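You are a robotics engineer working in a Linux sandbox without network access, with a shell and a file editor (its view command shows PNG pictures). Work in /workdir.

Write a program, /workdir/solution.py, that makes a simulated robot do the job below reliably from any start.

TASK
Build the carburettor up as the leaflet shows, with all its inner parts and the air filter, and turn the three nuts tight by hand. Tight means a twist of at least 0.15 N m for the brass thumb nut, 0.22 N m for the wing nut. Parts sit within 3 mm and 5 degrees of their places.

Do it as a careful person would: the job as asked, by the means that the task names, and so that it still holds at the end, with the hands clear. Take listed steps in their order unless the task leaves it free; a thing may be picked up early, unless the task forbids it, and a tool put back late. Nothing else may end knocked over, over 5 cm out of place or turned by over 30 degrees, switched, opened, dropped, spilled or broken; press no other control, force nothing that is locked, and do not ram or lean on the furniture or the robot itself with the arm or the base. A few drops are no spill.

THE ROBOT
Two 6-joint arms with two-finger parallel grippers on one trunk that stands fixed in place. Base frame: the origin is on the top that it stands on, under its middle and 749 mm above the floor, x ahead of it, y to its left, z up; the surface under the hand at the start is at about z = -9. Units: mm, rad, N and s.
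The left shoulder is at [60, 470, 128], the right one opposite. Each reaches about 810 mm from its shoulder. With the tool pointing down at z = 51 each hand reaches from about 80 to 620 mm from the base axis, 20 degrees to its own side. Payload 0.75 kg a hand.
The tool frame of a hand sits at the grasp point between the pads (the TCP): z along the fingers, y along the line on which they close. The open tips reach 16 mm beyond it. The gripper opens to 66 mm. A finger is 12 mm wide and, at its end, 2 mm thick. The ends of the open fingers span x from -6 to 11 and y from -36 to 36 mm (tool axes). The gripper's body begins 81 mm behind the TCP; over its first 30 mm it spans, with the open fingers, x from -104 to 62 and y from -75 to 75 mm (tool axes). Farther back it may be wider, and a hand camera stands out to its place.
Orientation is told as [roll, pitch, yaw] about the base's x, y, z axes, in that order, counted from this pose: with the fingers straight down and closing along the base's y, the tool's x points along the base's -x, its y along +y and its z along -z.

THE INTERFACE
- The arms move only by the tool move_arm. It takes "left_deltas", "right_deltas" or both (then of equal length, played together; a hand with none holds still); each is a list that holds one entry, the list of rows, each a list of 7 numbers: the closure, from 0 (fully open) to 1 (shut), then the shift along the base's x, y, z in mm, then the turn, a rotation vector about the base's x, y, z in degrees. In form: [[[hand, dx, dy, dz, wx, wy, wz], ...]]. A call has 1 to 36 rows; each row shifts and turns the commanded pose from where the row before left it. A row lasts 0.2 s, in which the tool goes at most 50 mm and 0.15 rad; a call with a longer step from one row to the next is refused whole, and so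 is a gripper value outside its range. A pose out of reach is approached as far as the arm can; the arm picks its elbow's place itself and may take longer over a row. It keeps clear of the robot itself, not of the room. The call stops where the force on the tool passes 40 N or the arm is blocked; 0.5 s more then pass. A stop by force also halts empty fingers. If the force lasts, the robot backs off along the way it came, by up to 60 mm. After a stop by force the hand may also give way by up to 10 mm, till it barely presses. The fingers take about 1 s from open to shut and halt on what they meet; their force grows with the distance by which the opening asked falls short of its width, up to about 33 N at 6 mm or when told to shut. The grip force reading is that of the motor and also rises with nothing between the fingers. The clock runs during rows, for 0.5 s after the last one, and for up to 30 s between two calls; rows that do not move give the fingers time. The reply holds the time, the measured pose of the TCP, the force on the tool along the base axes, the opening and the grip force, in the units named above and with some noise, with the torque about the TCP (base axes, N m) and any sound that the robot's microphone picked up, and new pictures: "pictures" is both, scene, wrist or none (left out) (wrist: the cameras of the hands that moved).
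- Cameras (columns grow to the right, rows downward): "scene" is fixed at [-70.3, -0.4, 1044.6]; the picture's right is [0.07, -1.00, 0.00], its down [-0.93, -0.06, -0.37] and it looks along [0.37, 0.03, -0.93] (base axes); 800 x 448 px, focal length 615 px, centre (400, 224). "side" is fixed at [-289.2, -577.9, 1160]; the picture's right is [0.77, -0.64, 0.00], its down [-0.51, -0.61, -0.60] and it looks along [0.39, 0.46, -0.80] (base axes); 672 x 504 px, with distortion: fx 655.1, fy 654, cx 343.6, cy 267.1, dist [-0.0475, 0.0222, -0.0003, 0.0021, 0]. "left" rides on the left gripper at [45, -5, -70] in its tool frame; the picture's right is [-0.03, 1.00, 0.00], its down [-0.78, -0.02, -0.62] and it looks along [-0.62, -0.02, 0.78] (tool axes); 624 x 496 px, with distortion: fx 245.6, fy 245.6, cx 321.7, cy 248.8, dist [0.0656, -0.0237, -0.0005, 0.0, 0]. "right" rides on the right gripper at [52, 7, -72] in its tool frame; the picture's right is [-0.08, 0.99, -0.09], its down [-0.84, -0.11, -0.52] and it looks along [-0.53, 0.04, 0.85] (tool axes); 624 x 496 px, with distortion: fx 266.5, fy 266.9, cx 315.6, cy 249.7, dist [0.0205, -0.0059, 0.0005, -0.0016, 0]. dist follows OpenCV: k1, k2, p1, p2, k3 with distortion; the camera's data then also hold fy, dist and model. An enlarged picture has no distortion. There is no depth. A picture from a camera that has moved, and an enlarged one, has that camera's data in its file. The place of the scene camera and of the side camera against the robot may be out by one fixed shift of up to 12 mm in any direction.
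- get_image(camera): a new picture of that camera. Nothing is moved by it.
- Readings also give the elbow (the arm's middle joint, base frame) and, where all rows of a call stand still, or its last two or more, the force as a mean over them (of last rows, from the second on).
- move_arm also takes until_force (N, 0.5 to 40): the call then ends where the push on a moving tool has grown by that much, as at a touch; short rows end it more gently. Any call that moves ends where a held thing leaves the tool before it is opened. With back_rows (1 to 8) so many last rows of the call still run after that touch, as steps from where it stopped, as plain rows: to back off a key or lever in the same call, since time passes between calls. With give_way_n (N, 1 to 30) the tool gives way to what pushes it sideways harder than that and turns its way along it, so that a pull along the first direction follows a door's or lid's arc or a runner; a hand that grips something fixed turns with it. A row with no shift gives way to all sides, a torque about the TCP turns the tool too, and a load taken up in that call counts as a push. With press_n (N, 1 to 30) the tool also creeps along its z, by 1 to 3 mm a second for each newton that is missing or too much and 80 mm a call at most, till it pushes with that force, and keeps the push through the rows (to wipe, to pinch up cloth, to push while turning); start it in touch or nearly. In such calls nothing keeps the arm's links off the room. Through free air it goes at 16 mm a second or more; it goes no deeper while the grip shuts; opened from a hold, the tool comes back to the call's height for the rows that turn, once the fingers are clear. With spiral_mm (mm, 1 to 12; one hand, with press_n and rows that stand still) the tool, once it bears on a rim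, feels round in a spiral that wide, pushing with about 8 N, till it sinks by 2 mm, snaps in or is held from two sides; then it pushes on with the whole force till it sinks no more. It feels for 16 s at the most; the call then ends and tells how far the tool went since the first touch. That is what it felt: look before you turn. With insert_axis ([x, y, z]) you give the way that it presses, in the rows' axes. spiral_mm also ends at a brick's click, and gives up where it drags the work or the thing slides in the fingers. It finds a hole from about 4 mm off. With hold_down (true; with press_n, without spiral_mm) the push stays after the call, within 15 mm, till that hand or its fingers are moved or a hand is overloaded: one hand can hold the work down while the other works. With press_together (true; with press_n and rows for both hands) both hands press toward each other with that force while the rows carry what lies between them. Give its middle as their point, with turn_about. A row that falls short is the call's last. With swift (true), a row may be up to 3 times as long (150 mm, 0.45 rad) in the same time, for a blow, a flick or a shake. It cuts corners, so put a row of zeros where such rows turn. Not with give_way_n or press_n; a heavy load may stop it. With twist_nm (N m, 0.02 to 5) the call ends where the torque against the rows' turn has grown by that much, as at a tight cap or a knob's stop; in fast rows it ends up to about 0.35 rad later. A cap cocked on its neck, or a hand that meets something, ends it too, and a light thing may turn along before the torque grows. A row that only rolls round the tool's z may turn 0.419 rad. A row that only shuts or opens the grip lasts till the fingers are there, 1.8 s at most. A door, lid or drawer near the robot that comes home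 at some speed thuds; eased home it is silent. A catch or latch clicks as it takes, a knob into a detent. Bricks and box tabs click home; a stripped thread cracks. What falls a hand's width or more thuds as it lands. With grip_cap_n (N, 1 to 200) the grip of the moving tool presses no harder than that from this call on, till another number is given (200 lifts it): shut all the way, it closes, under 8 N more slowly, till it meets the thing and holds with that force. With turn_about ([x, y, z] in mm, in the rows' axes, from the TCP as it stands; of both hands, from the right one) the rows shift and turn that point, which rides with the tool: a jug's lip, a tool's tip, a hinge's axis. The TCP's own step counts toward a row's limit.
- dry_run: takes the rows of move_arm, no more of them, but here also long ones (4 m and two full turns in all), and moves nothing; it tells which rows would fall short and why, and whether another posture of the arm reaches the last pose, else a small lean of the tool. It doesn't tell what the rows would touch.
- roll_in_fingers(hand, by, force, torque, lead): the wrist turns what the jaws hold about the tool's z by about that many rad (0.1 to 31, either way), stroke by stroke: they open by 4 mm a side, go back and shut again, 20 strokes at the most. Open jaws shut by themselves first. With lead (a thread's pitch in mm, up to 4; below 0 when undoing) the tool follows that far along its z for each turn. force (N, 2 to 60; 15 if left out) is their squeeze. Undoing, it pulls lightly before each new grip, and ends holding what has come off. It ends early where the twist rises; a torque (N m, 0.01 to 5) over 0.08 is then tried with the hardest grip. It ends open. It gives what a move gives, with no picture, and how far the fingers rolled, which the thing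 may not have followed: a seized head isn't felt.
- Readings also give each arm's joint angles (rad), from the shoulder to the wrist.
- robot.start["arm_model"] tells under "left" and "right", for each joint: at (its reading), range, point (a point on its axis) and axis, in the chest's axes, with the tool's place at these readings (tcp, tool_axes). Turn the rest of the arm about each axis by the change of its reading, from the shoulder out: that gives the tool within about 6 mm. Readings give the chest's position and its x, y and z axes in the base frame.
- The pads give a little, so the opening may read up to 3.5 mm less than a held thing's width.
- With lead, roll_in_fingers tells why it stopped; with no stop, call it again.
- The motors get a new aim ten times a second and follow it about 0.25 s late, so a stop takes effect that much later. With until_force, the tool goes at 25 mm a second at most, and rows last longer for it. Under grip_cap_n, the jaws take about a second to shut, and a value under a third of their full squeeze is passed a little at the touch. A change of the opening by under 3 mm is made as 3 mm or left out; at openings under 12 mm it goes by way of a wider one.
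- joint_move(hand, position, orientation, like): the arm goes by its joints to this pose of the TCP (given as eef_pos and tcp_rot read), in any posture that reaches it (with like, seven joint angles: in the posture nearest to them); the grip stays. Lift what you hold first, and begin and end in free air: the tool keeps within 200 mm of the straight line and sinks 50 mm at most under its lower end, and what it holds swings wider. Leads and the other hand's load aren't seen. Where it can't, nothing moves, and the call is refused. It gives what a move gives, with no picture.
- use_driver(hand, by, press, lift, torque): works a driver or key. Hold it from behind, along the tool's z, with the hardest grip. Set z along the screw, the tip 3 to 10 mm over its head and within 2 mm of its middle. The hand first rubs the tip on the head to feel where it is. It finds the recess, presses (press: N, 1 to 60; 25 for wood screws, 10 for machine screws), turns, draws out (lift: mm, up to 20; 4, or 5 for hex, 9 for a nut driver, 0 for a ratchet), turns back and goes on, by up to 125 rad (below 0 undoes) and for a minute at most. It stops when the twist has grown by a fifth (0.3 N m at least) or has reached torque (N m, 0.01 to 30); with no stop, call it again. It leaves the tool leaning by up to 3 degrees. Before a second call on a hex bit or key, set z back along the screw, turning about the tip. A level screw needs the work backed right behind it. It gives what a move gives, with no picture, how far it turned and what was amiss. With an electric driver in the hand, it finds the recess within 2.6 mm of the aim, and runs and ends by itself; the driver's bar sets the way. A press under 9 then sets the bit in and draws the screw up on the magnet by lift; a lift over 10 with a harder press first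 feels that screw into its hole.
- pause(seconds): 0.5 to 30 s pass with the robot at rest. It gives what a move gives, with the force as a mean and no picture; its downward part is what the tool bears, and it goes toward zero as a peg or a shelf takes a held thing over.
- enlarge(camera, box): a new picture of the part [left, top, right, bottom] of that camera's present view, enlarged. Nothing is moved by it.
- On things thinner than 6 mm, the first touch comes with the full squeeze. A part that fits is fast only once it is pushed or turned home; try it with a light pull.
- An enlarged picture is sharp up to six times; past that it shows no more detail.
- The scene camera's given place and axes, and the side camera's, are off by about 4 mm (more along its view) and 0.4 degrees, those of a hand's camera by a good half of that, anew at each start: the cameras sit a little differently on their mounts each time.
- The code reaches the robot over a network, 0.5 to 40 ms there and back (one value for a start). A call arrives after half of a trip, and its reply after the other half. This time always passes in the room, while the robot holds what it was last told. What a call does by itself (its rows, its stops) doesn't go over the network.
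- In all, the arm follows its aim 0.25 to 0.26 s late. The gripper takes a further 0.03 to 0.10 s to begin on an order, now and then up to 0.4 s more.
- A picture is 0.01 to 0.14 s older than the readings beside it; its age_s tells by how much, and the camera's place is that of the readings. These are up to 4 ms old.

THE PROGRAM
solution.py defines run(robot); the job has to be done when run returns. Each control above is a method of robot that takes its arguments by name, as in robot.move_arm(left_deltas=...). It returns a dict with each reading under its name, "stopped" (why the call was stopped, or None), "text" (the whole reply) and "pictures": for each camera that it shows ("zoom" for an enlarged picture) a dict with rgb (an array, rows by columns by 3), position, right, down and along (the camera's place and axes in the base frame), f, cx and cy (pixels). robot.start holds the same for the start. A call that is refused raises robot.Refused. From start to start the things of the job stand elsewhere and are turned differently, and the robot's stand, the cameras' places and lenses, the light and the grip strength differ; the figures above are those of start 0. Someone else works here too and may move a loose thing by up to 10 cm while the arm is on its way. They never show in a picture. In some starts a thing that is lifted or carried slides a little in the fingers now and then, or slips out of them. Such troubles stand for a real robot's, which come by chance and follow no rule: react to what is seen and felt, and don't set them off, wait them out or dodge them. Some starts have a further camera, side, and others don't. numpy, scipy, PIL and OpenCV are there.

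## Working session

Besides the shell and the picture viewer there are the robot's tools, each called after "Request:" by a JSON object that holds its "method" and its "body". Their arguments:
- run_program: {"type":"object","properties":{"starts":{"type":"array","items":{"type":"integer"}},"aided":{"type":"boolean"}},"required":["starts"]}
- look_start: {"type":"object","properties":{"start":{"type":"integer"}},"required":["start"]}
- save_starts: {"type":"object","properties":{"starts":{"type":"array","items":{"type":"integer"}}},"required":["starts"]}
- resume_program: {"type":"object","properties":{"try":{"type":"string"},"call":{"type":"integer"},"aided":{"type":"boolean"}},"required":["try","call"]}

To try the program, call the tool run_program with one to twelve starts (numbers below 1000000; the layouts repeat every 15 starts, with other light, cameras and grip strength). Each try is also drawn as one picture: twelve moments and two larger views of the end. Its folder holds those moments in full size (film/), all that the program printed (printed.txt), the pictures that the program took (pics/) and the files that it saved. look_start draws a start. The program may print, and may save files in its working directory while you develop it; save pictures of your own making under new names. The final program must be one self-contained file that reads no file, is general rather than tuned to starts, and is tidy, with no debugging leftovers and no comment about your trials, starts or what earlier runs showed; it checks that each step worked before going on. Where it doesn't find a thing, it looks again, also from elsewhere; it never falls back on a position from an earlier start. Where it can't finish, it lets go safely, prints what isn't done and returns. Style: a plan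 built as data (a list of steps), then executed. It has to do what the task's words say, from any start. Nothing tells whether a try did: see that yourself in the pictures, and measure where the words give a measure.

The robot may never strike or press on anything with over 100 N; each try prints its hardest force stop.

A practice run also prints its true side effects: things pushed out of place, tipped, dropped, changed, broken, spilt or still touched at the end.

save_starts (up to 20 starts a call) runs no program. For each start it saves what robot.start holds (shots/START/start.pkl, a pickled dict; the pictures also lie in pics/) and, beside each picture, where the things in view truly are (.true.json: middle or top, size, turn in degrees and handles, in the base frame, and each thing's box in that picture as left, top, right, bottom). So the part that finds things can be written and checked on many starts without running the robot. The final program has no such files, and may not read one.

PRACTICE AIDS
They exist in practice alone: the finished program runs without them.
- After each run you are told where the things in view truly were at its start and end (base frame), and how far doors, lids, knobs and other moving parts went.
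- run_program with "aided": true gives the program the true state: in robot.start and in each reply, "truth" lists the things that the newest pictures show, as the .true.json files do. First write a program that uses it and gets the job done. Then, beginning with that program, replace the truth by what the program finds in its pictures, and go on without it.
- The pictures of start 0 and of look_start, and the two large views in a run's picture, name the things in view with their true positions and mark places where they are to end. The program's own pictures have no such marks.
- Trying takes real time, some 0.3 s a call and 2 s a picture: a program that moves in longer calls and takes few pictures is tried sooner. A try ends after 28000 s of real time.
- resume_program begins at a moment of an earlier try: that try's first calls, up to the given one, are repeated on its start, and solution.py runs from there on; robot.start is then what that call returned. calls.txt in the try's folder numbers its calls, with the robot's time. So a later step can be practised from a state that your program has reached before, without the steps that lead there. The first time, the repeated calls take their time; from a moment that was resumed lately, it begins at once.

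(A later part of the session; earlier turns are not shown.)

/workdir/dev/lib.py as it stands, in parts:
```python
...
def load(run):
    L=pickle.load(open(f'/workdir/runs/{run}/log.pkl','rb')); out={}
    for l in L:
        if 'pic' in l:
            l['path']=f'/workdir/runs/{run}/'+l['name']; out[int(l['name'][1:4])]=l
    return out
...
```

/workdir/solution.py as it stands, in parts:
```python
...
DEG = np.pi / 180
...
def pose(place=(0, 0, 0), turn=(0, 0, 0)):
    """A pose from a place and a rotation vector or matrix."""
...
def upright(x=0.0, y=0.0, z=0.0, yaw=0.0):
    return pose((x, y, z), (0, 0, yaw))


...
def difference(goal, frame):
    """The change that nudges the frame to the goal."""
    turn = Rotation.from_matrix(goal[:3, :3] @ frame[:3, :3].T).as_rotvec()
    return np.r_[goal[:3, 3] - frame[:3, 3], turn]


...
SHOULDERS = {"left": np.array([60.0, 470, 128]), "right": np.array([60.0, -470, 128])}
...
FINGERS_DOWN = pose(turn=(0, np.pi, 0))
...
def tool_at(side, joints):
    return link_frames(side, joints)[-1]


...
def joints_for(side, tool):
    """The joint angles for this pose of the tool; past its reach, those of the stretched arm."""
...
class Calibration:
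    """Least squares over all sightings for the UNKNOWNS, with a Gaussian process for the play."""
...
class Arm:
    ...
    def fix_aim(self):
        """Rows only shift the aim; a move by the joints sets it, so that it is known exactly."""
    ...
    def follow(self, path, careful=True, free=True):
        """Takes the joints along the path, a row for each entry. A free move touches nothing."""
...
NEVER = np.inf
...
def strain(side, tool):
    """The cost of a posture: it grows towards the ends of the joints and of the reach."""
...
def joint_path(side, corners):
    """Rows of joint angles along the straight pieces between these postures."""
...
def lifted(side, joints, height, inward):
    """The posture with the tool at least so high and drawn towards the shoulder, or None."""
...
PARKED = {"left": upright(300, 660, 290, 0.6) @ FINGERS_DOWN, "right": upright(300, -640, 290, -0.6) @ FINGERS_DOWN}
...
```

```bash
cd /workdir && cat src/80_job.py
```

```text
# ---------------------------------------------------------------------------------------------
# The job: taking each part and seating it
# ---------------------------------------------------------------------------------------------

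TRIES = 6
TRIES = 3  #D
THREAD_START = 4.0
WRIST_END = 2.7


@dataclass
class Step:
    """A part, its seat on another part, and how deep it goes in from where it begins to enter."""
    kind: Kind
    on: Kind
    seat: np.ndarray
    depth: float


def correction(kind, goal, frame):
    """The least change that makes a part at frame look as it would at goal."""
    lean = turn_between(frame[:3, 2], goal[:3, 2])
    spin = yaw_of(inverse(nudged(frame, np.r_[0, 0, 0, lean])) @ goal)
    spin = 0 if kind.turns == ROUND else wrap(spin * kind.turns) / kind.turns
    return np.r_[goal[:3, 3] - frame[:3, 3], lean + spin * goal[:3, 2]]


class Job(Scout):
    def __init__(self, robot):
        super().__init__(robot)
        self.last_seen = None

    def width(self, grip):
        return grip.width * self.bench.scale

    def still_holds(self, arm):
        arm.read(self.robot.pause(seconds=1.5))
        return arm.holds(self.width(arm.load.grip))

    # Taking a part

    def find(self, kind):
        """A loose part of this kind: the one that went astray, else the one that is best known."""
        bench = self.bench
        near, self.last_seen = self.last_seen, None
        known = sorted((one for one in bench.loose if one.kind is kind), key=attrgetter("likeness"))
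        while near is None and known:
            thing = known.pop()
            if thing.likeness > SURE or self.confirm(thing):
                return thing
            bench.loose.remove(thing)
        return self.search(kind, near)

    def inspect(self, arm, thing, radius):
        """Measures a loose thing with a hand's camera, and tells whether it is there."""
        bench, solid = self.bench, self.bench.solid(thing.kind)
        picture = bench.look(arm.side, bench.middle(thing), solid.radius + radius + 8)
        others = [(bench.solid(one.kind), one.frame) for one in bench.loose if one.kind is RACK]
        turns = [0] if thing.kind.turns == ROUND else np.arange(-2, 3) * min(0.4, 0.3 * radius / solid.radius)
        found = locate(solid, [thing.frame @ upright(yaw=turn) for turn in turns], [picture], radius,
                       [radius, radius, 1.5, 0.02, 0.02, 0.3], others, step=max(1.0, radius / 10))
        dbg_pic(picture, [(solid, found.frame)], f"inspect {thing.kind.name} {found.support:.2f} {difference(found.frame, thing.frame) * [1, 1, 1, 57, 57, 57]}")  #D
        if found.support > 0.4:
            thing.frame = found.frame
        return found.support > 0.4

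    def pick(self, thing, arm, grip, tool):
        bench, kind = self.bench, thing.kind
        width, above = self.width(grip), hover_height(bench, kind, grip)
        arm.closure = max(0.0, 1 - (width + 30) / WIDE_OPEN)
        self.go(arm, raised(tool, above + 25), tool)
        for radius, height in (12, above - 8), (3, 0):
            before = thing.frame
            if not self.inspect(arm, thing, radius):
                bench.loose.remove(thing)
                self.last_seen = before[:3, 3]
                raise Mishap(f"the {kind.name} is not where it was")
            tool = nudged(before, correction(kind, thing.frame, before)) @ inverse(before) @ tool
            if height:
                arm.settle(raised(tool, height), 1.5)
        arm.open_to(width + 2 * grip.room)
        arm.settle(tool, 0.5)
        dbg("  at grip", arm.side, apply(inverse(arm.tool), tool[:3, 3]), level=2)  #D
        bench.loose.remove(thing)
        arm.load = Thing(kind, inverse(arm.tool) @ thing.frame, grip=grip)
        arm.shut(kind.squeeze)
        dbg("  shut", arm.gap, "of", width)  #D
        if not arm.holds(width):
            raise Mishap(f"the fingers missed the {kind.name}")
        arm.rise(25)

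    def put_down(self, arm, places):
        """Stands the held part on the bench."""
        bench, load = self.bench, arm.load
        tool = plan_stopover(bench, places, arm, load.grip, inverse(load.frame))[1]
        if tool is None:
            raise Mishap(f"there is no place to put the {load.kind.name} down")
        dbg("  put down at", tool[:3, 3])  #D
        self.go(arm, raised(tool, 40), tool)
        arm.slide(raised(tool, 12))
        arm.slide(raised(tool, -3), CREEP, free=False)
        frame = arm.tool @ load.frame
        bench.loose.append(Thing(load.kind, upright(*frame[:2, 3], bench.level, yaw_of(frame)), likeness=2))
        self.let_go(arm)

    def let_go(self, arm):
        load, arm.load = arm.load, None
        arm.relax()
        arm.open_to(self.width(load.grip) + RELEASE)
        arm.rise(hover_height(self.bench, load.kind, load.grip))
        arm.open_to(WIDE_OPEN)

    def fetch(self, step):
        """Gets the step's part into a hand that can seat it, if need be by way of the bench."""
        bench, seating = self.bench, partial(plan_place, self.bench, step)
        for _ in range(3):
            arm = next((one for one in bench.arms.values() if one.load), None)
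            if not arm:
                thing = self.find(step.kind)
                plan = (plan_grasp(bench, thing, seating)[1]
                        or plan_grasp(bench, thing, partial(plan_stopover, bench, stopovers(bench, step)))[1])
                if not plan:
                    break
                arm = plan[0]
                self.pick(thing, *plan)
            if arm.load.likeness and seating(arm, arm.load.grip, inverse(arm.load.frame))[0] < NEVER:
                return arm
            self.put_down(arm, stopovers(bench, step))
        raise Mishap(f"no hand can bring the {step.kind.name} to its seat")

    # Seating a part

    def post_watcher(self, arm, point, tools):
        """Has the other hand look at the point from the side, clear of these poses of the tool."""
        bench, watcher = self.bench, self.bench.other(arm)
        obstacles = bench.obstacles(watcher) + [(BULK, tool) for tool in tools]
        heading = heading_to(watcher.side, point)
        options = [(abs(turn) + back / 100 + up / 100 - tilt, viewpoint(point, heading + turn, back, up, tilt))
                   for turn in (0, 0.3, -0.3, 0.6, -0.6) for back in (250, 280, 310, 350)
                   for up in (120, 160) for tilt in (0.1, 0.35, 0.6)]
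        ahead = apply(inverse(bench.camera_frame(watcher.side)), point)
        if norm(ahead[:2]) < 0.3 * ahead[2] and ahead[2] < 380:
            options.append((0, watcher.tool))
        cost, tool = cheapest([(cost + strain(watcher.side, tool), tool) for cost, tool in options],
                              lambda tool: crowding(clearance(bench, obstacles, [tool], WIDE_OPEN) - 20, 20))
        dbg("  watcher", cost, tool[:3, 3] if cost < NEVER else "", level=2)  #D
        if cost == NEVER:
            self.park(watcher)
            return [arm.side] + bench.fixed
        if norm(difference(tool, watcher.tool)) > 1:
            watcher.closure = 0.0
            travel(bench, watcher, tool)
        return [arm.side, watcher.side]

    def measure_load(self, arm, cameras, radius):
        """Where the held part is, from pictures that show it together with the body."""
        bench, load = self.bench, arm.load
        solid, frame = bench.solid(load.kind), arm.tool @ load.frame
        if not arm.holds(self.width(load.grip)):
            raise Mishap(f"the {load.kind.name} has left the fingers")
        pictures = bench.looks_at_body(cameras, frame[:3, 3], solid.radius + 25, [(solid, frame)])
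        frame = arm.tool @ load.frame
        found = locate(solid, [frame], pictures, radius, [radius] * 3 + [0.015 * radius] * 2 + [0.1],
                       [bench.assembly], rise=radius, step=0.7)
        if found.support < 0.45:
            swung = [arm.tool @ pose((3, 0, 12), (0, angle, 0)) @ pose((-3, 0, -12)) @ load.frame
                     for angle, in lattice((0.4, 0.1))]
            found = max(found, locate(solid, swung, pictures, 10, [10] * 3 + [0.1] * 3, [bench.assembly], rise=12),
                        key=attrgetter("support"))
        for picture in pictures: dbg_pic(picture, [(solid, found.frame), bench.assembly], f"load {found.support:.2f} {difference(found.frame, frame) * [1, 1, 1, 57, 57, 57]}", level=2)  #D
        if found.support < 0.33:
            load.likeness = 0
            raise Mishap(f"the {load.kind.name} is not in the fingers as it was")
        load.frame, load.likeness = inverse(arm.tool) @ found.frame, found.support
        return found.frame

    def line_up(self, arm, cameras, step):
        """Brings the held part just above its seat. Small corrections are damped more each time."""
        bench, kind = self.bench, step.kind
        for attempt in range(8):
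            frame = self.measure_load(arm, cameras, 2 if attempt else 5)
            change = correction(kind, raised(bench.seat(step), step.depth * bench.scale + 4), frame)
            change[5] *= not kind.twist
            dbg("  line up", change * [1, 1, 1, 57, 57, 57], "support", arm.load.likeness)  #D
            aside = norm(change[:2]) + abs(change[5]) * bench.solid(kind).radius / kind.turns ** 2
            error = max(aside, abs(change[2]) / 5, 15 * norm(change[3:5]))
            gain = 1 if error > 2 else 1 / (1 + 0.4 * attempt)
            if gain * error < 0.3:
                break
            arm.settle(nudged(frame, gain * change) @ inverse(arm.load.frame), 0.25)

    def lower(self, arm, cameras, step):
        """Lowers the part into its seat as far as the fingers can follow. Tells whether it went in."""
        bench, load, kind = self.bench, arm.load, step.kind
        depth = step.depth * bench.scale

        def height_of(frame):
            return frame[2, 3] - bench.seat(step)[2, 3]

        self.line_up(arm, cameras, step)
        tool = raised(arm.tool, -height_of(arm.tool @ load.frame))
        end = release_height(bench, [bench.assembly], tool, self.width(load.grip) + RELEASE)[0]
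        enough = min(end + 3, depth - 2.3)
        for height in sorted({max(end, depth - 8), end}, reverse=True):
            left = arm.slide(raised(tool, height), CREEP, free=False)
            dbg("  down to", height, "left", left * [1, 1, 1, 57, 57, 57])  #D
            if left[2] < -4:
                break
        height = height_of(self.measure_load(arm, cameras, 4))
        dbg("  height", height, "enough", enough, load.likeness)  #D
        if kind.push or height > enough and kind.squeeze == FIRM:
            arm.press(kind.push or 8, spiral_mm=1.5)
            height = height_of(self.measure_load(arm, cameras, 4))
            dbg("  height after press", height, load.likeness)  #D
        if height > enough:
            arm.rise(depth + 6 - height, CREEP, free=False)
        return height <= enough

    def insert(self, arm, step):
        """Brings the held part into its seat. Returns the cameras that look on."""
        bench, load = self.bench, arm.load
        seat = plan_place(bench, step, arm, load.grip, inverse(load.frame))[1]
        tool, depth = seat @ inverse(load.frame), step.depth * bench.scale
        tools = all_ways(tool, 8 if step.kind.twist else 1) + [raised(tool, depth + 40)]
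        self.go(arm, raised(tool, depth + 35), *tools)
        cameras = self.post_watcher(arm, raised(seat, depth)[:3, 3], tools)
        try:
            arm.slide(raised(tool, depth + 16))
            for _ in range(4):
                if (self.start_nut if step.kind.twist else self.lower)(arm, cameras, step):
                    return cameras
        except Mishap:
            if self.still_holds(arm):
                raise
            print(f"The {step.kind.name} has slipped out over its seat.")
            return cameras
        load.likeness = 0
        raise Mishap(f"the {step.kind.name} does not go in")

    def measure_seat(self, cameras, step, frames):
        """The part near these poses over its seat, and how it is off that seat."""
        bench, solid, seat = self.bench, self.bench.solid(step.kind), self.bench.seat(step)
        pictures = bench.looks_at_body(cameras, raised(seat, step.depth)[:3, 3], solid.radius + 25, [(solid, seat)])
        found = locate(solid, frames, pictures, 1, [1, 1, 5, 0.03, 0.03, 0.1], [bench.assembly])
        off = correction(step.kind, found.frame, bench.seat(step))
        for picture in pictures: dbg_pic(picture, [(solid, found.frame)], f"seat {found.support:.2f} {off * [1, 1, 1, 57, 57, 57]}", level=1 + (picture is not pictures[0]))  #D
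        return found, off

    def push_home(self, arm, kind, frame):
        """Presses on the top of a part with the tips of the shut fingers."""
        top = apply(frame, (0, 0, self.bench.solid(kind).skin[:, 2].max() + 4))
        start = arm.tool
        arm.shut(kind.squeeze)
        arm.settle(pose(top - apply(start, FINGERTIP)) @ start, 0.7)
        arm.press(kind.push + 5)
        arm.slide(start)
        arm.open_to(WIDE_OPEN)

    def check_seat(self, arm, cameras, step):
        """Raises a Mishap unless the part sits. One whose seat is sunk must be gone from sight."""
        bench, kind, seat = self.bench, step.kind, self.bench.seat(step)
        sunk = -step.seat[2, 3] * bench.scale - bench.solid(kind).skin[:, 2].max()
        turns = ways_round(kind, 0.25) if kind.twist or kind.turns > 2 else [pose()]
        heights = np.arange(sunk + 3 if sunk > 3 else -2, step.depth + 2, 2)
        frames = [raised(seat, z) @ turn for z in heights for turn in turns]
        found, off = self.measure_seat(cameras, step, frames)
        if kind.push and found.support > 0.38 and off[2] > 1:
            self.push_home(arm, kind, found.frame)
            found, off = self.measure_seat(cameras, step, frames)
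        if found.support < (0.55 if sunk > 3 else 0.38):
            if sunk <= 3:
                self.last_seen = seat[:3, 3]
                raise Mishap(f"the {kind.name} is not at its seat")
            off[:] = 0
        elif off[2] > 2.6 or norm(off[3:5]) > 6 * DEG:
            bench.loose.append(Thing(kind, found.frame, likeness=2))
            raise Mishap(f"the {kind.name} has not gone home")
        frame = inverse(bench.body) @ nudged(bench.seat(step), off * (1, 1, 0, 0, 0, 1))
        bench.seated.append((kind, scaled(frame, 1 / bench.scale)))

    # Turning a nut

    def start_nut(self, arm, cameras, step):
        """Sets the nut on its stud and gives it a first turn. A light pull tells whether it took."""
        top = self.bench.seat(step)[2, 3] + step.depth * self.bench.scale
        arm.roll(-WRIST_END - arm.joints[5])
        self.line_up(arm, cameras, step)
        left = arm.rise(top - THREAD_START - 3 - (arm.tool @ arm.load.frame)[2, 3], CREEP, free=False)
        dbg("  on the stud", left[:3], self.measure_load(arm, cameras, 3)[2, 3] - top)  #D
        self.stroke(arm, step.kind.twist)
        dbg("  turned", self.measure_load(arm, cameras, 3)[2, 3] - top)  #D
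        left = arm.rise(5, CREEP, free=False)
        height = self.measure_load(arm, cameras, 4)[2, 3] - top
        dbg("  pulled", left[:3], height, arm.load.likeness)  #D
        if height > -2:
            arm.rise(5, CREEP, free=False)
        return height <= -2

    def stroke(self, arm, twist):
        """Turns the held nut as far as the wrist goes. Tells whether it took the twist."""
        torque = arm.roll(WRIST_END - arm.joints[5], 0.2, twist_nm=0.12)
        start = arm.tool
        dbg("  stroke", apply(inverse(self.bench.body), apply(arm.tool, (0, 0, 16))), arm.joints[5], arm.gap, "%.3f" % torque)  #D
        for _ in range(14):
            if arm.joints[5] > WRIST_END - 0.05 or norm(difference(arm.tool, start)[:2]) > 2:
                break
            torque = max(torque, arm.roll(0.06))
            dbg("    twist %.3f" % torque, arm.joints[5], difference(arm.tool, start)[:3], arm.gap)  #D
            if torque > twist + 0.09:
                break
        return torque > twist + 0.05

    def regrip(self, arm, cameras, step):
        """Lets the nut go, winds the wrist back and takes the nut again. Returns its height."""
        bench, load, kind = self.bench, arm.load, step.kind
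        nut, seat = arm.tool @ load.frame, bench.seat(step)
        arm.relax()
        arm.open_to(2 * bench.solid(kind).skin[:, 0].max() + 11)
        arm.rise(7)
        arm.roll((WRIST_END + arm.joints[5]) % (2 * np.pi / kind.turns) - WRIST_END - arm.joints[5])
        nut = upright(*seat[:2, 3], np.clip(nut[2, 3], seat[2, 3], seat[2, 3] + step.depth), yaw_of(nut))
        frames = [raised(nut, z) @ turn for z in (-3, -1.5, 0, 1.5, 3) for turn in ways_round(kind, 0.25)]
        found, off = self.measure_seat(cameras, step, frames)
        if found.support > 0.38:
            nut = upright(*seat[:2, 3], max(found.frame[2, 3], seat[2, 3]), yaw_of(found.frame))
        tools = [way @ next(holds(kind, bench.scale))[2] for way in all_ways(nut, kind.turns)]
        tool = min(tools, key=lambda one: (joints_for(arm.side, one)[5] + WRIST_END) % (2 * np.pi))
        arm.roll(arm.joints_at(tool)[5] - arm.joints[5])
        arm.settle(tool, 0.6)
        load.frame = inverse(arm.tool) @ nut
        arm.shut(FIRM)
        if not arm.holds(self.width(load.grip)):
            raise Mishap(f"the fingers missed the {kind.name}")
        return nut[2, 3] - seat[2, 3]

    def tighten(self, arm, cameras, step):
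        """Runs the nut down its stud and turns it tight. One that binds early is first backed off."""
        mishaps = 0
        for _ in range(30):
            try:
                height = self.regrip(arm, cameras, step)
            except Mishap as mishap:
                dbg("MISHAP", mishap)  #D
                mishaps += 1
                if mishaps > 3:
                    raise mishap
                continue
            if self.stroke(arm, step.kind.twist):
                if height < 3:
                    return
                arm.roll(-WRIST_END - arm.joints[5], 0.2)
        raise Mishap(f"the {step.kind.name} does not get tight")

    # The steps

    def recover(self):
        """After a mishap: notes a part that has left the fingers, and frees that hand."""
        for arm in self.bench.arms.values():
            if arm.load and not self.still_holds(arm):
                self.last_seen = (arm.tool @ arm.load.frame)[:3, 3]
                dbg("  lost at", self.last_seen, arm.gap)  #D
                with suppress(Mishap):
                    self.let_go(arm)

    def carry_out(self, step):
        """Tells whether the step could be done."""
        for _ in range(TRIES):
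            try:
                arm = self.fetch(step)
                cameras = self.insert(arm, step)
                if step.kind.twist:
                    self.tighten(arm, cameras, step)
                self.let_go(arm)
                self.check_seat(arm, cameras, step)
                return True
            except Mishap as mishap:
                print(f"Trouble: {mishap}.")
                dbg("MISHAP", mishap)  #D
                self.recover()
        return False

    def clear_hands(self):
        """Stands a part that is still held on the bench, and takes both hands away."""
        bench = self.bench
        for arm in sorted(bench.arms.values(), key=lambda one: not one.load):
            with suppress(Mishap):
                if arm.load:
                    spots = bench.free_spots(bench.solid(arm.load.kind).radius + 10)
                    self.put_down(arm, [(norm(spot - arm.tool[:3, 3]), Thing(arm.load.kind, pose(spot, bench.body[:3, :3])))
                                        for spot in spots])
                self.park(arm)
```

```bash
cd /workdir && cat dev/debug.py dev/lib.py dev/ed.py lg sh.py; ls runs | tail -12
```

```text
import time as _time
np.set_printoptions(precision=2, suppress=True, linewidth=220)
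_S = dict(n=0, t=0.0, calls=0, log=None)
def dbg(*a, level=1):
    text = " ".join(f"{x:.2f}" if isinstance(x, (float, np.floating)) else str(x) for x in a)
    text = text.replace("np.float64", "").replace("array", "")
    lead = len(text) - len(text.lstrip())
    text = text[:lead] + " ".join(text.split())
    if _S["log"] is None: _S["log"] = open("log.txt", "w")
    _S["log"].write(f"{level}|{_S['calls']}|{text}\n"); _S["log"].flush()
def dbg_reply(arm, r):
    _S["t"] = r["time_s"]
    known = ("time_s", "left_", "right_", "chest", "left joints", "right joints")
    extra = [l for l in r["text"].splitlines() if l.strip() and not l.startswith(known)]
    dbg("    reply", arm.side[0], "F", r[arm.side + "_force"], "T", r[arm.side + "_ft_torque"], "gap", arm.gap, r[arm.side + "_grasp_force"], level=3)
    if r["stopped"] or extra: dbg("    TEXT", r["stopped"], extra, level=1 if r["stopped"] or len(extra) > 1 else 3)
def dbg_data(*a):
    import pickle
    with open("data.pkl", "ab") as f: pickle.dump((_S["calls"],) + a, f)
def dbg_pic(p, items, txt="", level=1):
    m = p.rgb[:, :, ::-1].copy()
    m[::2, ::2][p.masked[::2, ::2] > 0] = (90, 0, 90)
    for i, (s, f) in enumerate(items):
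        P, _, w = s.edges(f, p)
        for u, ww in zip(p.project(P), w):
            if abs(u).max() < 5000: cv2.circle(m, tuple((u * 16).round().astype(int).tolist()), 12, [(0, 0, 255), (255, 255, 0), (255, 0, 255)][i % 3], -1, cv2.LINE_AA, 4)
    _S["n"] += 1
    t = f"{_S['n']} " + " ".join(txt.split())
    cv2.putText(m, t, (4, 16), 0, .55, (0, 0, 0), 3); cv2.putText(m, t, (4, 16), 0, .55, (0, 255, 255), 1)
    cv2.imwrite("d%03d.jpg" % _S["n"], m, [cv2.IMWRITE_JPEG_QUALITY, 85])
    dbg("  pic", t, level=level)
    import pickle
    with open("pics.pkl", "ab") as f: pickle.dump((_S["n"], _S["calls"], txt, p.frame, p.focal, p.centre, cv2.imencode(".png", p.masked)[1], [(s.scale if hasattr(s, "scale") else 0, fr) for s, fr in items]), f)
import pickle as _pk, io as _io, base64 as _b64, zlib as _zl
def _names(): return {id(v): k for k, v in globals().items() if isinstance(v, (Kind, type)) and getattr(v, "__module__", None) == Kind.__module__}
def dbg_save(job, name):
    names = _names()
    class P(_pk.Pickler):
        def persistent_id(s, o):
            if o is job.robot: return "robot"
            if o is job.bench.lenses: return "lenses"
            if o is job.bench.solids: return "empty"
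            if isinstance(o, Step): return "step%d" % [x is o for x in PLAN].index(True)
            return names.get(id(o))
        def reducer_override(s, o):
            if id(type(o)) in names:
                import copyreg
                return copyreg._reconstructor, (type(o), object, None), {k: v for k, v in o.__dict__.items() if k not in ("rims", "core", "skin")}
            return NotImplemented
    with open(name, "wb") as f: P(f).dump(job.__dict__)
def dbg_resume(job):
    if not STATE:
        return False
    class U(_pk.Unpickler):
        def persistent_load(s, k): return {"robot": job.robot, "lenses": job.bench.lenses, "empty": {}}[k] if k in ("robot", "lenses", "empty") else PLAN[int(k[4:])] if k.startswith("step") else globals()[k]
    state = U(_io.BytesIO(_zl.decompress(_b64.b64decode(STATE)))).load()
    state["bench"].__dict__ = {**job.bench.__dict__, **state["bench"].__dict__}
    for side, a in state["bench"].arms.items(): a.__dict__ = {**job.bench.arms[side].__dict__, **a.__dict__}; a.read(job.robot.start)
    job.__dict__.update(state)
    if not len(job.bench.bare_spots):
        job.bench.bare_spots = at_height(lattice((180, 15), (300, 15)) + (280, 0), job.bench.level); job.bench.bare_spots = job.bench.free_spots(25)
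    return True
def dbg_step(job, step):
    k = [s is step for s in PLAN].index(True)
    if k == LAST + 1 or FIRST <= k <= LAST:
        dbg(f"STEP {k} {step.kind.name} t={_S['t']:.0f} cpu={_time.process_time():.0f}")
        dbg_save(job, f"state{k}.pkl")
    return not FIRST <= k <= LAST
class _Counted:
    def __init__(s, robot): s.robot, s.start, s.Refused = robot, robot.start, robot.Refused
    def __getattr__(s, name):
        def call(**k):
            _S["calls"] += 1
            return getattr(s.robot, name)(**k)
        return call
_run = run
def run(robot):
    import traceback
    robot = _Counted(robot)
    if "left" not in robot.start.get("pictures", {}) or "scene" not in robot.start["pictures"]:
        robot.start = dict(robot.pause(seconds=0.5), pictures={})
        for c in ("scene", "side", "left", "right"):
            try:
                r = robot.get_image(camera=c); robot.start["pictures"][c] = r["pictures"][c]
            except Exception as e: pass
    try: _run(robot)
    except Exception: dbg("CRASH", traceback.format_exc()[-900:]); print(traceback.format_exc()[-600:])
    dbg(f"END t={_S['t']:.0f} cpu={_time.process_time():.0f}")
import os; os.environ["OMP_NUM_THREADS"]="1"; os.environ["OPENBLAS_NUM_THREADS"]="1"
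import glob,pickle,sys,time
_src=''.join(open(f).read() for f in sorted(glob.glob('/workdir/src/[1-8]*.py')))
open('/workdir/dev/_all.py','w').write(_src)
def dbg(*a,level=1):
    if level<=VERB: print(*a)
VERB=0
def dbg_pic(*a,**k): pass
def dbg_reply(*a): pass
exec(compile(_src,'/workdir/dev/_all.py','exec'))
np.set_printoptions(precision=2,suppress=True,linewidth=200)
def load(run):
    L=pickle.load(open(f'/workdir/runs/{run}/log.pkl','rb')); out={}
    for l in L:
        if 'pic' in l:
            l['path']=f'/workdir/runs/{run}/'+l['name']; out[int(l['name'][1:4])]=l
    return out
def getpic(l):
    d=dict(l['pic'],rgb=cv2.imread(l['path'])[:,:,::-1]); return Picture(d,camera_pose(d))
def draw(p,items,txt='',k=1):
    m=p.rgb[:,:,::-1].copy()
    if k!=1: m=cv2.resize(m,None,fx=k,fy=k,interpolation=cv2.INTER_CUBIC)
    for i,(s,f) in enumerate(items):
        P,_,w=s.edges(f,p)
        for u,ww in zip((p.project(P)+.5)*k-.5,w):
            if abs(u).max()<5000: cv2.circle(m,tuple((u*16).round().astype(int).tolist()),12,[(0,0,255),(255,0,255),(255,255,0)][i%3] if ww==1 else (255,80,0),-1,cv2.LINE_AA,4)
    cv2.putText(m,txt,(4,14),0,.45,(0,0,0),3); cv2.putText(m,txt,(4,14),0,.45,(0,255,255),1)
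    return m
def sheet(ims,cols=3,name='a',sc=1):
    if sc!=1: ims=[cv2.resize(m,None,fx=sc,fy=sc,interpolation=cv2.INTER_AREA) for m in ims]
    h=max(m.shape[0] for m in ims); w=max(m.shape[1] for m in ims); rows=-(-len(ims)//cols)
    M=np.zeros((rows*h,cols*w,3),np.uint8)
    for i,m in enumerate(ims): M[i//cols*h:i//cols*h+m.shape[0],i%cols*w:i%cols*w+m.shape[1]]=m
    cv2.imwrite('/workdir/v/'+name+'.png',M)
def toolpose(r,side): return pose(r[side+'_eef_pos'],Rotation.from_euler('xyz',r[side+'_tcp_rot']).as_matrix()@np.diag([-1.,1,-1]))

import json,io,copyreg
class _R: start=None
def state(run,k):
    st=pickle.load(open(f'/workdir/shots/0/start.pkl','rb'))
    class U(pickle.Unpickler):
        def persistent_load(s,k): return {"robot":_R,"lenses":st['pictures'],"empty":{}}[k] if k in("robot","lenses","empty") else None if k.startswith('step') else globals()[k]
    return U(open(f'/workdir/runs/{run}/state{k}.pkl','rb')).load()['bench']
def zoom(run,call):
    d=json.load(open(f'/workdir/runs/{run}/pics/{call:03d}_zoom.json')); d['rgb']=cv2.imread(f'/workdir/runs/{run}/pics/{call:03d}_zoom.png')[:,:,::-1]; return d

import re
def zooms(run):
    calls=[int(l.split()[0]) for l in open(f'/workdir/runs/{run}/calls.txt') if 'enlarge' in l]
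    fs=sorted(glob.glob(f'/workdir/runs/{run}/pics/*_zoom.png'),key=lambda f:int(f.split('/')[-1].split('_')[0]))
    return dict(zip(calls[-len(fs):],fs))
def views(run,step,words=('load','seat','inspect')):
    """groups: (call, word, scale, frame, pictures)"""
    L=open(f'/workdir/runs/{run}/log.txt').read(); c0=int(re.search(rf'\|(\d+)\|STEP {step} ',L)[1]); m=re.search(rf'\|(\d+)\|STEP {step+1} ',L); c1=int(m[1]) if m else 1e9
    Z=zooms(run); f=open(f'/workdir/runs/{run}/pics.pkl','rb'); G={}
    off=len(open(f'/workdir/runs/{run}/calls.txt').read().splitlines())-int(L.splitlines()[-1].split('|')[1])
    while True:
        try: n,c,txt,frame,focal,centre,mask,items=pickle.load(f)
        except EOFError: break
        if not c0<c<=c1 or txt.split()[0] not in words: continue
        for k in (c,c-1,c-2):
            if k+off in Z:
                d=json.load(open(Z[k+off][:-3]+'json'))
                if abs(d['cx']-.5-centre[0])<.1 and abs(d['cy']-.5-centre[1])<.1 and abs(d['f']-focal[0])<.1: break
        else: continue
        d['rgb']=cv2.imread(Z[k+off])[:,:,::-1]; p=Picture(d,frame); p.masked=cv2.imdecode(mask,0); p.n=n
        G.setdefault(c,[c,txt.split()[0],*(items[0] if items else (0,None)),[]])[-1].append(p)
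    return list(G.values())
import glob
def path(p): return glob.glob(f"/workdir/src/{p}*")[0]
def sub(p,a,b):
    p=path(p); s=open(p).read(); assert s.count(a)==1,(p,a,s.count(a)); open(p,"w").write(s.replace(a,b))
def between(p,a,z,b):
    p=path(p); s=open(p).read(); assert s.count(a)==1,(p,a,s.count(a)); i=s.index(a); j=s.index(z,i+len(a)) if z else len(s); open(p,"w").write(s[:i]+b+s[j:])
#!/bin/bash
# lg run [level] [from-step] [to-step]
awk -F'|' -v L=${2:-1} -v A=${3:--1} -v B=${4:-99} 'BEGIN{s=-1} $3~/^STEP/{split($3,w," "); s=w[2]} $1<=L && s>=A && s<=B {sub(/^[^|]*\|/,""); print}' /workdir/runs/$1/log.txt | cut -c1-${W:-260}
import sys,cv2,numpy as np
# sh.py run scale cols n1 n2 ...   (n may be run:n)
run,sc,cols=sys.argv[1],float(sys.argv[2]),int(sys.argv[3]); ims=[]
for a in sys.argv[4:]:
    r=run
    if ':' in a: r,a=a.split(':')
    for n in (range(int(a.split('-')[0]),int(a.split('-')[1])+1) if '-' in a else [int(a)]):
        m=cv2.imread(f'/workdir/runs/{r}/d{n:03d}.jpg')
        if m is not None: k=sc*624/m.shape[1]; ims.append(cv2.resize(m,None,fx=k,fy=k,interpolation=cv2.INTER_AREA))
h=max(m.shape[0] for m in ims); w=max(m.shape[1] for m in ims); M=np.zeros((-(-len(ims)//cols)*h,cols*w,3),np.uint8)
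for i,m in enumerate(ims): M[i//cols*h:i//cols*h+m.shape[0],i%cols*w:i%cols*w+m.shape[1]]=m
cv2.imwrite('/workdir/v/a.png',M)
020_start0
021_start0
021_start22
021_start3
022_start0
022_start1
022_start22
022_start3
023_start107
023_start109
023_start110
023_start111
```

```bash
cd /workdir && W=230 ./lg 023_start111 3 | awk '/STEP 16/{f=1} f' | head -40
```

```text
958|STEP 16 wing nut t=1576 cpu=221
958|  travel left [204.55 385.52 95.61] spare 9.64 rows 11
959|    reply l F [0.3, -0.7, 2.9] T [-0.09, -0.2, 0.01] gap 65.80 0.10
959|   follow l 11 miss [-3.39 -0.1 -4.07] q [ 9.95 -3.76 -14.06 0.84 10.6 12.06] way [ 1. 1. 1. 1. 1. -1.] aim [-1.11 0.97 2.64 -1.39 -2.46 -4.61]
960|  pic 516 confirm wing nut 0.78 [196.73 393.85 -6.81]
960|  plan wing nut 2.86 left [-0.51 -0.36 1.17 0. 0.76 1.11] tilt 0.21
960|  travel left [196.66 393.85 72.1 ] spare 1.36 rows 11
961|    reply l F [4.7, -2.7, 1.3] T [0.06, 0.2, 0.03] gap 44.20 0.20
961|    TEXT None ["left hand out of reach, approached as far as the arm can: row 8 (row 8: the arm would meet the robot's body; short by 1.0 mm and 0.07 rad)"]
961|   follow l 11 miss [-0.26 -2.09 3.5 ] q [ 30.99 -60.62 48.03 -15.92 -61.56 339.92] way [ 1. -1. 1. 1. -1. 1.] aim [-0.96 1.1 2.84 -2.32 -2.56 -1.75]
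962|  pic 517 inspect wing nut 0.84 [-0.34 -0.17 0.05 -0.52 -0.38 -0.44]
963|    reply l F [0.4, -1.1, 4.1] T [0.08, 0.17, 0.02] gap 44.20 0.00
963|    TEXT None ["left hand out of reach, approached as far as the arm can: row 7 (row 7: the arm would meet the robot's body; short by 6.0 mm and 0.07 rad)"]
963|   follow l 7 miss [-0.17 -2.5 15.43] q [ 36.81 -20.65 73.38 -21.17 -120.95 359.24] way [ 1. 1. 1. -1. -1. 1.] aim [-0.32 3.38 3.84 -9.95 -1.76 12.77]
964|    reply l F [5.8, -2.5, 1.0] T [0.07, 0.23, 0.07] gap 44.20 0.00
964|    TEXT None ["left hand out of reach, approached as far as the arm can: row 4 (row 4: the arm would meet the robot's body; short by 5.0 mm and 0.105 rad)"]
964|   follow l 7 miss [ 0. -1.99 21.24] q [ 33.79 2.39 83.27 -22.24 -150.43 336. ] way [-1. 1. 1. 1. -1. -1.] aim [ -0.06 3.81 1.88 -25.77 3.82 26.93]
965|    reply l F [5.1, -3.1, 0.4] T [0.06, 0.18, 0.01] gap 44.20 0.20
965|    TEXT None ["left hand out of reach, approached as far as the arm can: row 6 (row 6: the arm would meet the robot's body; short by 3.0 mm and 0.017 rad)"]
965|   follow l 7 miss [ 2. -2.69 23.64] q [ 38.4 38.78 70.99 -28.57 -130.02 256.85] way [-1. 1. 1. 1. -1. -1.] aim [ -0.55 3.59 -0.68 -36.11 8.84 33.36]
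966|    reply l F [4.0, -3.5, 1.0] T [0.16, 0.16, 0.0] gap 44.20 0.00
966|    TEXT None ["left hand out of reach, approached as far as the arm can: row 3 (row 3: the arm would meet the robot's body; short by 5.0 mm and 0.052 rad)"]
966|   follow l 7 miss [ 2.9 -1.89 25.54] q [ 29.36 46.76 73.51 -27.08 -135.16 216.01] way [-1. 1. 1. 1. -1. -1.] aim [ -0.73 3.55 -2.47 -40.37 11.32 36.52]
967|    reply l F [5.1, -2.9, 0.4] T [0.07, 0.23, 0.05] gap 44.20 0.10
967|    TEXT None ["left hand out of reach, approached as far as the arm can: row 3 (row 3: the arm would meet the robot's body; short by 6.0 mm and 0.052 rad)"]
967|   follow l 7 miss [ 1.8 -2.09 28.04] q [ 24.05 56.35 77.24 -18.3 -149.02 207.39] way [-1. 1. 1. 1. -1. -1.] aim [ -0.8 3.53 -3.61 -42.34 12.55 38.14]
968|    reply l F [4.0, -2.4, 0.9] T [0.07, 0.19, 0.05] gap 44.20 0.10
968|    TEXT None ["left hand out of reach, approached as far as the arm can: row 3 (row 3: the arm would meet the robot's body; short by 4.0 mm and 0.035 rad)"]
968|   follow l 7 miss [ 1.5 -1.69 28.54] q [ 17.76 66.34 73.18 -13.89 -147.35 181.9 ] way [-1. 1. 1. 1. -1. -1.] aim [ -0.83 3.54 -4.4 -43.34 13.29 39.08]
968|  settled 5 [ -1.5 1.69 -28.54]
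969|  pic 518 inspect wing nut 0.84 [ 0.07 -0.5 -0.27 -0.3 0.1 0.06]
970|    reply l F [2.0, -1.9, 0.2] T [0.0, -0.02, -0.01] gap 27.40 0.10
971|    reply l F [1.2, -0.1, 1.6] T [0.07, 0.15, 0.03] gap 27.40 0.10
971|    TEXT None ["left hand out of reach, approached as far as the arm can: row 5 (row 5: the arm would meet the robot's body; short by 8.0 mm and 0.035 rad)"]
971|   follow l 6 miss [-1.02 -0.56 42.6 ] q [ 27.92 143.1 86.94 -25.08 -230.84 214.25] way [ 1. 1. 1. -1. -1. 1.] aim [ -0.84 3.55 -4.93 -43.82 13.71 39.61]
972|    reply l F [2.7, -1.6, 2.8] T [0.12, 0.2, 0.08] gap 27.40 0.10
972|    TEXT None ["left hand out of reach, approached as far as the arm can: row 1 (row 1: the arm would meet the robot's body; short by 13.0 mm and 0.052 rad)"]
972|   follow l 6 miss [-1.08 -0.68 49.6 ] q [ 27.84 172.22 98.95 -25.59 -271.91 215.03] way [-1. 1. 1. 1. -1. -1.] aim [ -4.02 2.45 -11.15 -49.21 23.01 34.56]
973|    reply l F [4.3, -2.5, 0.7] T [0.13, 0.13, -0.03] gap 27.40 0.10
973|    TEXT None ["left hand out of reach, approached as far as the arm can: row 3 (row 3: the arm would meet the robot's body; short by 12.0 mm and 0.052 rad)"]
```

```bash
cd /workdir && cp solution.py /tmp/solution_full.py && cat > dev/x_dry.py <<'EOF'

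def run(robot):
    import pickle
    rng = np.random.default_rng(int(robot.start["left_eef_pos"][0] * 10))
    cal = Calibration(robot.start); out = []
    arms = {s: Arm(robot, s, cal) for s in SHOULDERS}
    for arm in arms.values():
        arm.follow(joint_path(arm.side, [arm.joints, lifted(arm.side, arm.joints, 290, 0), joints_for(arm.side, PARKED[arm.side])]), careful=False)
        arm.fix_aim()
    while len(out) < 260:
        side = ("left", "right")[len(out) % 2]; arm = arms[side]; s = 1 if side == "left" else -1
        h = s * rng.uniform(-1.9, 0.3); yaw = rng.uniform(-2.8, 2.8); z = rng.choice([8, 20, 40, 80, 130, 200, 280])
        a = rng.uniform(0, 6.28); t = rng.choice([0, 0, 0.3, 0.6])
        R = upright(yaw=h) @ pose(turn=(t * np.cos(a), t * np.sin(a), 0)) @ upright(yaw=yaw) @ FINGERS_DOWN
        rs = np.linspace(290, 60, 24) if len(out) % 10 < 8 else np.linspace(250, 480, 24)
        if rs[0] == 250: h = s * rng.uniform(-1.7, -1.35)
        tools = [pose(np.r_[SHOULDERS[side][:2] + r * np.array([np.cos(h), np.sin(h)]), z]) @ R for r in rs]
        if strain(side, tools[0]) == NEVER: continue
        pre = [tool_at(side, q) for q in np.linspace(arm.joints, joints_for(side, tools[0]), 7)[1:-1]]
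        rows, last = [], arm.aim
        for tool in pre + tools:
            d = difference(tool, last); last = tool
            rows.append([0.0, *d[:3].tolist(), *(d[3:] / DEG).tolist()])
        try: text = robot.dry_run(**{side + "_deltas": [rows]})["text"]
        except robot.Refused as e: text = "REFUSED " + str(e)
        out.append((side, pre + tools, text))
    pickle.dump(out, open("dry.pkl", "wb"))
def dbg(*a, **k): pass
dbg_reply = dbg_data = dbg
EOF
cat src/[1-7]*.py dev/x_dry.py > solution.py && python -c "import solution"
```

```text
(no output)
```

Request:
{"method": "run_program", "body": {"starts": [0,1]}}

```text
start 0: the program ran to its end; ended at 11 s after 264 calls; force stops 0; side effects: none; picture: runs/024_start0/film.png
truly, at the start (base frame, mm): brass emulsion tube middle [250.0, 320.0, 13.0], turned -96.0 degrees; brass emulsion tube middle [246.0, 284.0, 13.0], turned -96.0 degrees; pump spring middle [242.0, 246.0, 3.0], turned -96.0 degrees; pump plunger middle [239.0, 209.0, 5.0], turned -96.0 degrees; fuel strainer middle [256.0, 412.0, 9.0], turned -95.0 degrees; grey choke tube middle [326.0, 205.0, 6.0], turned -94.0 degrees; grey choke tube middle [323.0, 267.0, 6.0], turned -100.0 degrees; booster venturi middle [333.0, 342.0, -2.0], turned -91.0 degrees; booster venturi middle [368.0, 430.0, -2.0], turned -94.0 degrees; brass float middle [421.0, 176.0, 6.0], turned -69.0 degrees; green gasket middle [228.0, -121.0, 2.0], turned -96.0 degrees; top cover middle [166.0, -316.0, 28.0], turned -118.0 degrees; filter element middle [445.0, 308.0, 10.0], turned -109.0 degrees; filter lid middle [408.0, -123.0, -1.0], turned -79.0 degrees; brass thumb nut middle [423.0, -258.0, 0.0], turned -90.0 degrees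; brass thumb nut middle [378.0, -329.0, 0.0], turned -124.0 degrees
truly, at the end (base frame, mm): brass emulsion tube middle [250.0, 320.0, 13.0], turned -96.0 degrees; brass emulsion tube middle [246.0, 284.0, 13.0], turned -96.0 degrees; pump spring middle [242.0, 246.0, 3.0], turned -96.0 degrees; pump plunger middle [239.0, 209.0, 5.0], turned -96.0 degrees; fuel strainer middle [256.0, 412.0, 9.0], turned -95.0 degrees; grey choke tube middle [326.0, 205.0, 6.0], turned -94.0 degrees; grey choke tube middle [323.0, 267.0, 6.0], turned -100.0 degrees; booster venturi middle [333.0, 342.0, -2.0], turned -91.0 degrees; booster venturi middle [368.0, 430.0, -2.0], turned -94.0 degrees; brass float middle [421.0, 176.0, 6.0], turned -69.0 degrees; green gasket middle [228.0, -121.0, 2.0], turned -96.0 degrees; top cover middle [166.0, -316.0, 28.0], turned -118.0 degrees; filter element middle [445.0, 308.0, 10.0], turned -109.0 degrees; filter lid middle [408.0, -123.0, -1.0], turned -79.0 degrees; brass thumb nut middle [423.0, -258.0, 0.0], turned -90.0 degrees; brass thumb nut middle [378.0, -329.0, 0.0], turned -124.0 degrees

start 1: the program ran to its end; ended at 13 s after 264 calls; force stops 0; side effects: none; picture: runs/024_start1/film.png
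truly, at the start (base frame, mm): brass emulsion tube middle [216.0, 371.0, 14.0], turned -103.0 degrees; brass emulsion tube middle [208.0, 338.0, 14.0], turned -103.0 degrees; pump spring middle [200.0, 304.0, 4.0], turned -103.0 degrees; pump plunger middle [192.0, 270.0, 7.0], turned -103.0 degrees; fuel strainer middle [140.0, 368.0, 10.0], turned -88.0 degrees; grey choke tube middle [122.0, 164.0, 7.0], turned -102.0 degrees; grey choke tube middle [140.0, 305.0, 7.0], turned -79.0 degrees; booster venturi middle [287.0, 381.0, 0.0], turned -105.0 degrees; booster venturi middle [306.0, 466.0, 0.0], turned -92.0 degrees; brass float middle [380.0, 223.0, 8.0], turned -119.0 degrees; green gasket middle [150.0, -63.0, 5.0], turned -111.0 degrees; top cover middle [50.0, -249.0, 29.0], turned -110.0 degrees; filter element middle [389.0, 387.0, 11.0], turned -94.0 degrees; filter lid middle [281.0, -81.0, 1.0], turned -108.0 degrees; brass thumb nut middle [384.0, -154.0, 2.0], turned -142.0 degrees; brass thumb nut middle [352.0, -250.0, 2.0], turned -86.0 degrees
truly, at the end (base frame, mm): brass emulsion tube middle [216.0, 371.0, 14.0], turned -103.0 degrees; brass emulsion tube middle [208.0, 338.0, 14.0], turned -103.0 degrees; pump spring middle [200.0, 304.0, 4.0], turned -103.0 degrees; pump plunger middle [192.0, 270.0, 7.0], turned -103.0 degrees; fuel strainer middle [140.0, 368.0, 10.0], turned -88.0 degrees; grey choke tube middle [122.0, 164.0, 7.0], turned -102.0 degrees; grey choke tube middle [140.0, 305.0, 7.0], turned -79.0 degrees; booster venturi middle [287.0, 381.0, 0.0], turned -105.0 degrees; booster venturi middle [306.0, 466.0, 0.0], turned -92.0 degrees; brass float middle [380.0, 223.0, 8.0], turned -119.0 degrees; green gasket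 middle [150.0, -63.0, 5.0], turned -111.0 degrees; top cover middle [50.0, -249.0, 29.0], turned -110.0 degrees; filter element middle [389.0, 387.0, 11.0], turned -94.0 degrees; filter lid middle [281.0, -81.0, 1.0], turned -108.0 degrees; brass thumb nut middle [384.0, -154.0, 2.0], turned -142.0 degrees; brass thumb nut middle [352.0, -250.0, 2.0], turned -86.0 degrees
```

```bash
cd /workdir && cp /tmp/solution_full.py solution.py && cat > dev/t40.py <<'EOF'
from lib import *
import collections
D=[]
for r in (0,1): D+=pickle.load(open(f'/workdir/runs/024_start{r}/dry.pkl','rb'))
C=collections.Counter(re.sub(r'[-\d.]+','#',t)[:160] for s,T,t in D)
for k,v in C.most_common(12): print(v,k)
for s,T,t in D[:4]: print(t[:500])
EOF
PYTHONPATH=dev python dev/t40.py
```

```text
Traceback (most recent call last):
  File "/workdir/dev/t40.py", line 1, in <module>
    from lib import *
  File "/workdir/dev/lib.py", line 10, in <module>
    exec(compile(_src,'/workdir/dev/_all.py','exec'))
    ~~~~^^^^^^^^^^^^^^^^^^^^^^^^^^^^^^^^^^^^^^^^^^^^^
  File "/workdir/dev/_all.py", line 13, in <module>
    import cv2
ModuleNotFoundError: No module named 'cv2'
```

```bash
cd /workdir && echo $PYTHONPATH; python dev/t40.py
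```

```text
155 every row is in reach
30 right hand would fall short: row #, #, #, #, #, #, #, #, #, # (row #: the arm would meet the robot's body; short by # mm and # rad; no clear posture reaches the
30 left hand would fall short: row #, #, #, #, #, #, #, #, #, #, #, # (row #: the arm would meet the robot's body; short by # mm and # rad; no clear posture reache
28 left hand would fall short: row #, #, #, #, #, #, #, #, # (row #: the arm would meet the robot's body; short by # mm and # rad; no clear posture reaches the las
27 left hand would fall short: row #, #, #, #, #, #, #, #, #, #, # (row #: the arm would meet the robot's body; short by # mm and # rad; no clear posture reaches t
27 right hand would fall short: row #, #, #, #, #, #, #, #, #, #, # (row #: the arm would meet the robot's body; short by # mm and # rad; no clear posture reaches 
20 right hand would fall short: row #, #, #, #, #, #, #, #, # (row #: the arm would meet the robot's body; short by # mm and # rad; no clear posture reaches the la
18 left hand would fall short: row #, #, #, #, #, #, #, #, #, # (row #: the arm would meet the robot's body; short by # mm and # rad; no clear posture reaches the 
18 left hand would fall short: row #, #, #, #, #, #, #, # (row #: the arm would meet the robot's body; short by # mm and # rad; no clear posture reaches the last p
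16 right hand would fall short: row #, #, #, #, #, #, #, # (row #: the arm would meet the robot's body; short by # mm and # rad; no clear posture reaches the last 
14 right hand would fall short: row #, #, #, #, #, #, #, #, #, #, #, # (row #: the arm would meet the robot's body; short by # mm and # rad; no clear posture reach
11 right hand would fall short: row #, #, # (row #: the arm would meet the robot's body; short by # mm and # rad; no clear posture reaches the last pose from here)
every row is in reach
right hand would fall short: row 28, 29 (row 28: the arm would meet the robot's body; short by 7.0 mm and 0.0 rad; no clear posture reaches the last pose from here)
left hand would fall short: row 21, 22, 23, 24, 25, 26, 27, 28, 29 (row 21: the arm would meet the robot's body; short by 12.0 mm and 0.0 rad; no clear posture reaches the last pose from here)
right hand would fall short: row 20, 21, 22, 23, 24, 25, 26, 27, 28, 29 (row 20: the arm would meet the robot's body; short by 9.0 mm and 0.0 rad; no clear posture reaches the last pose from here)
```

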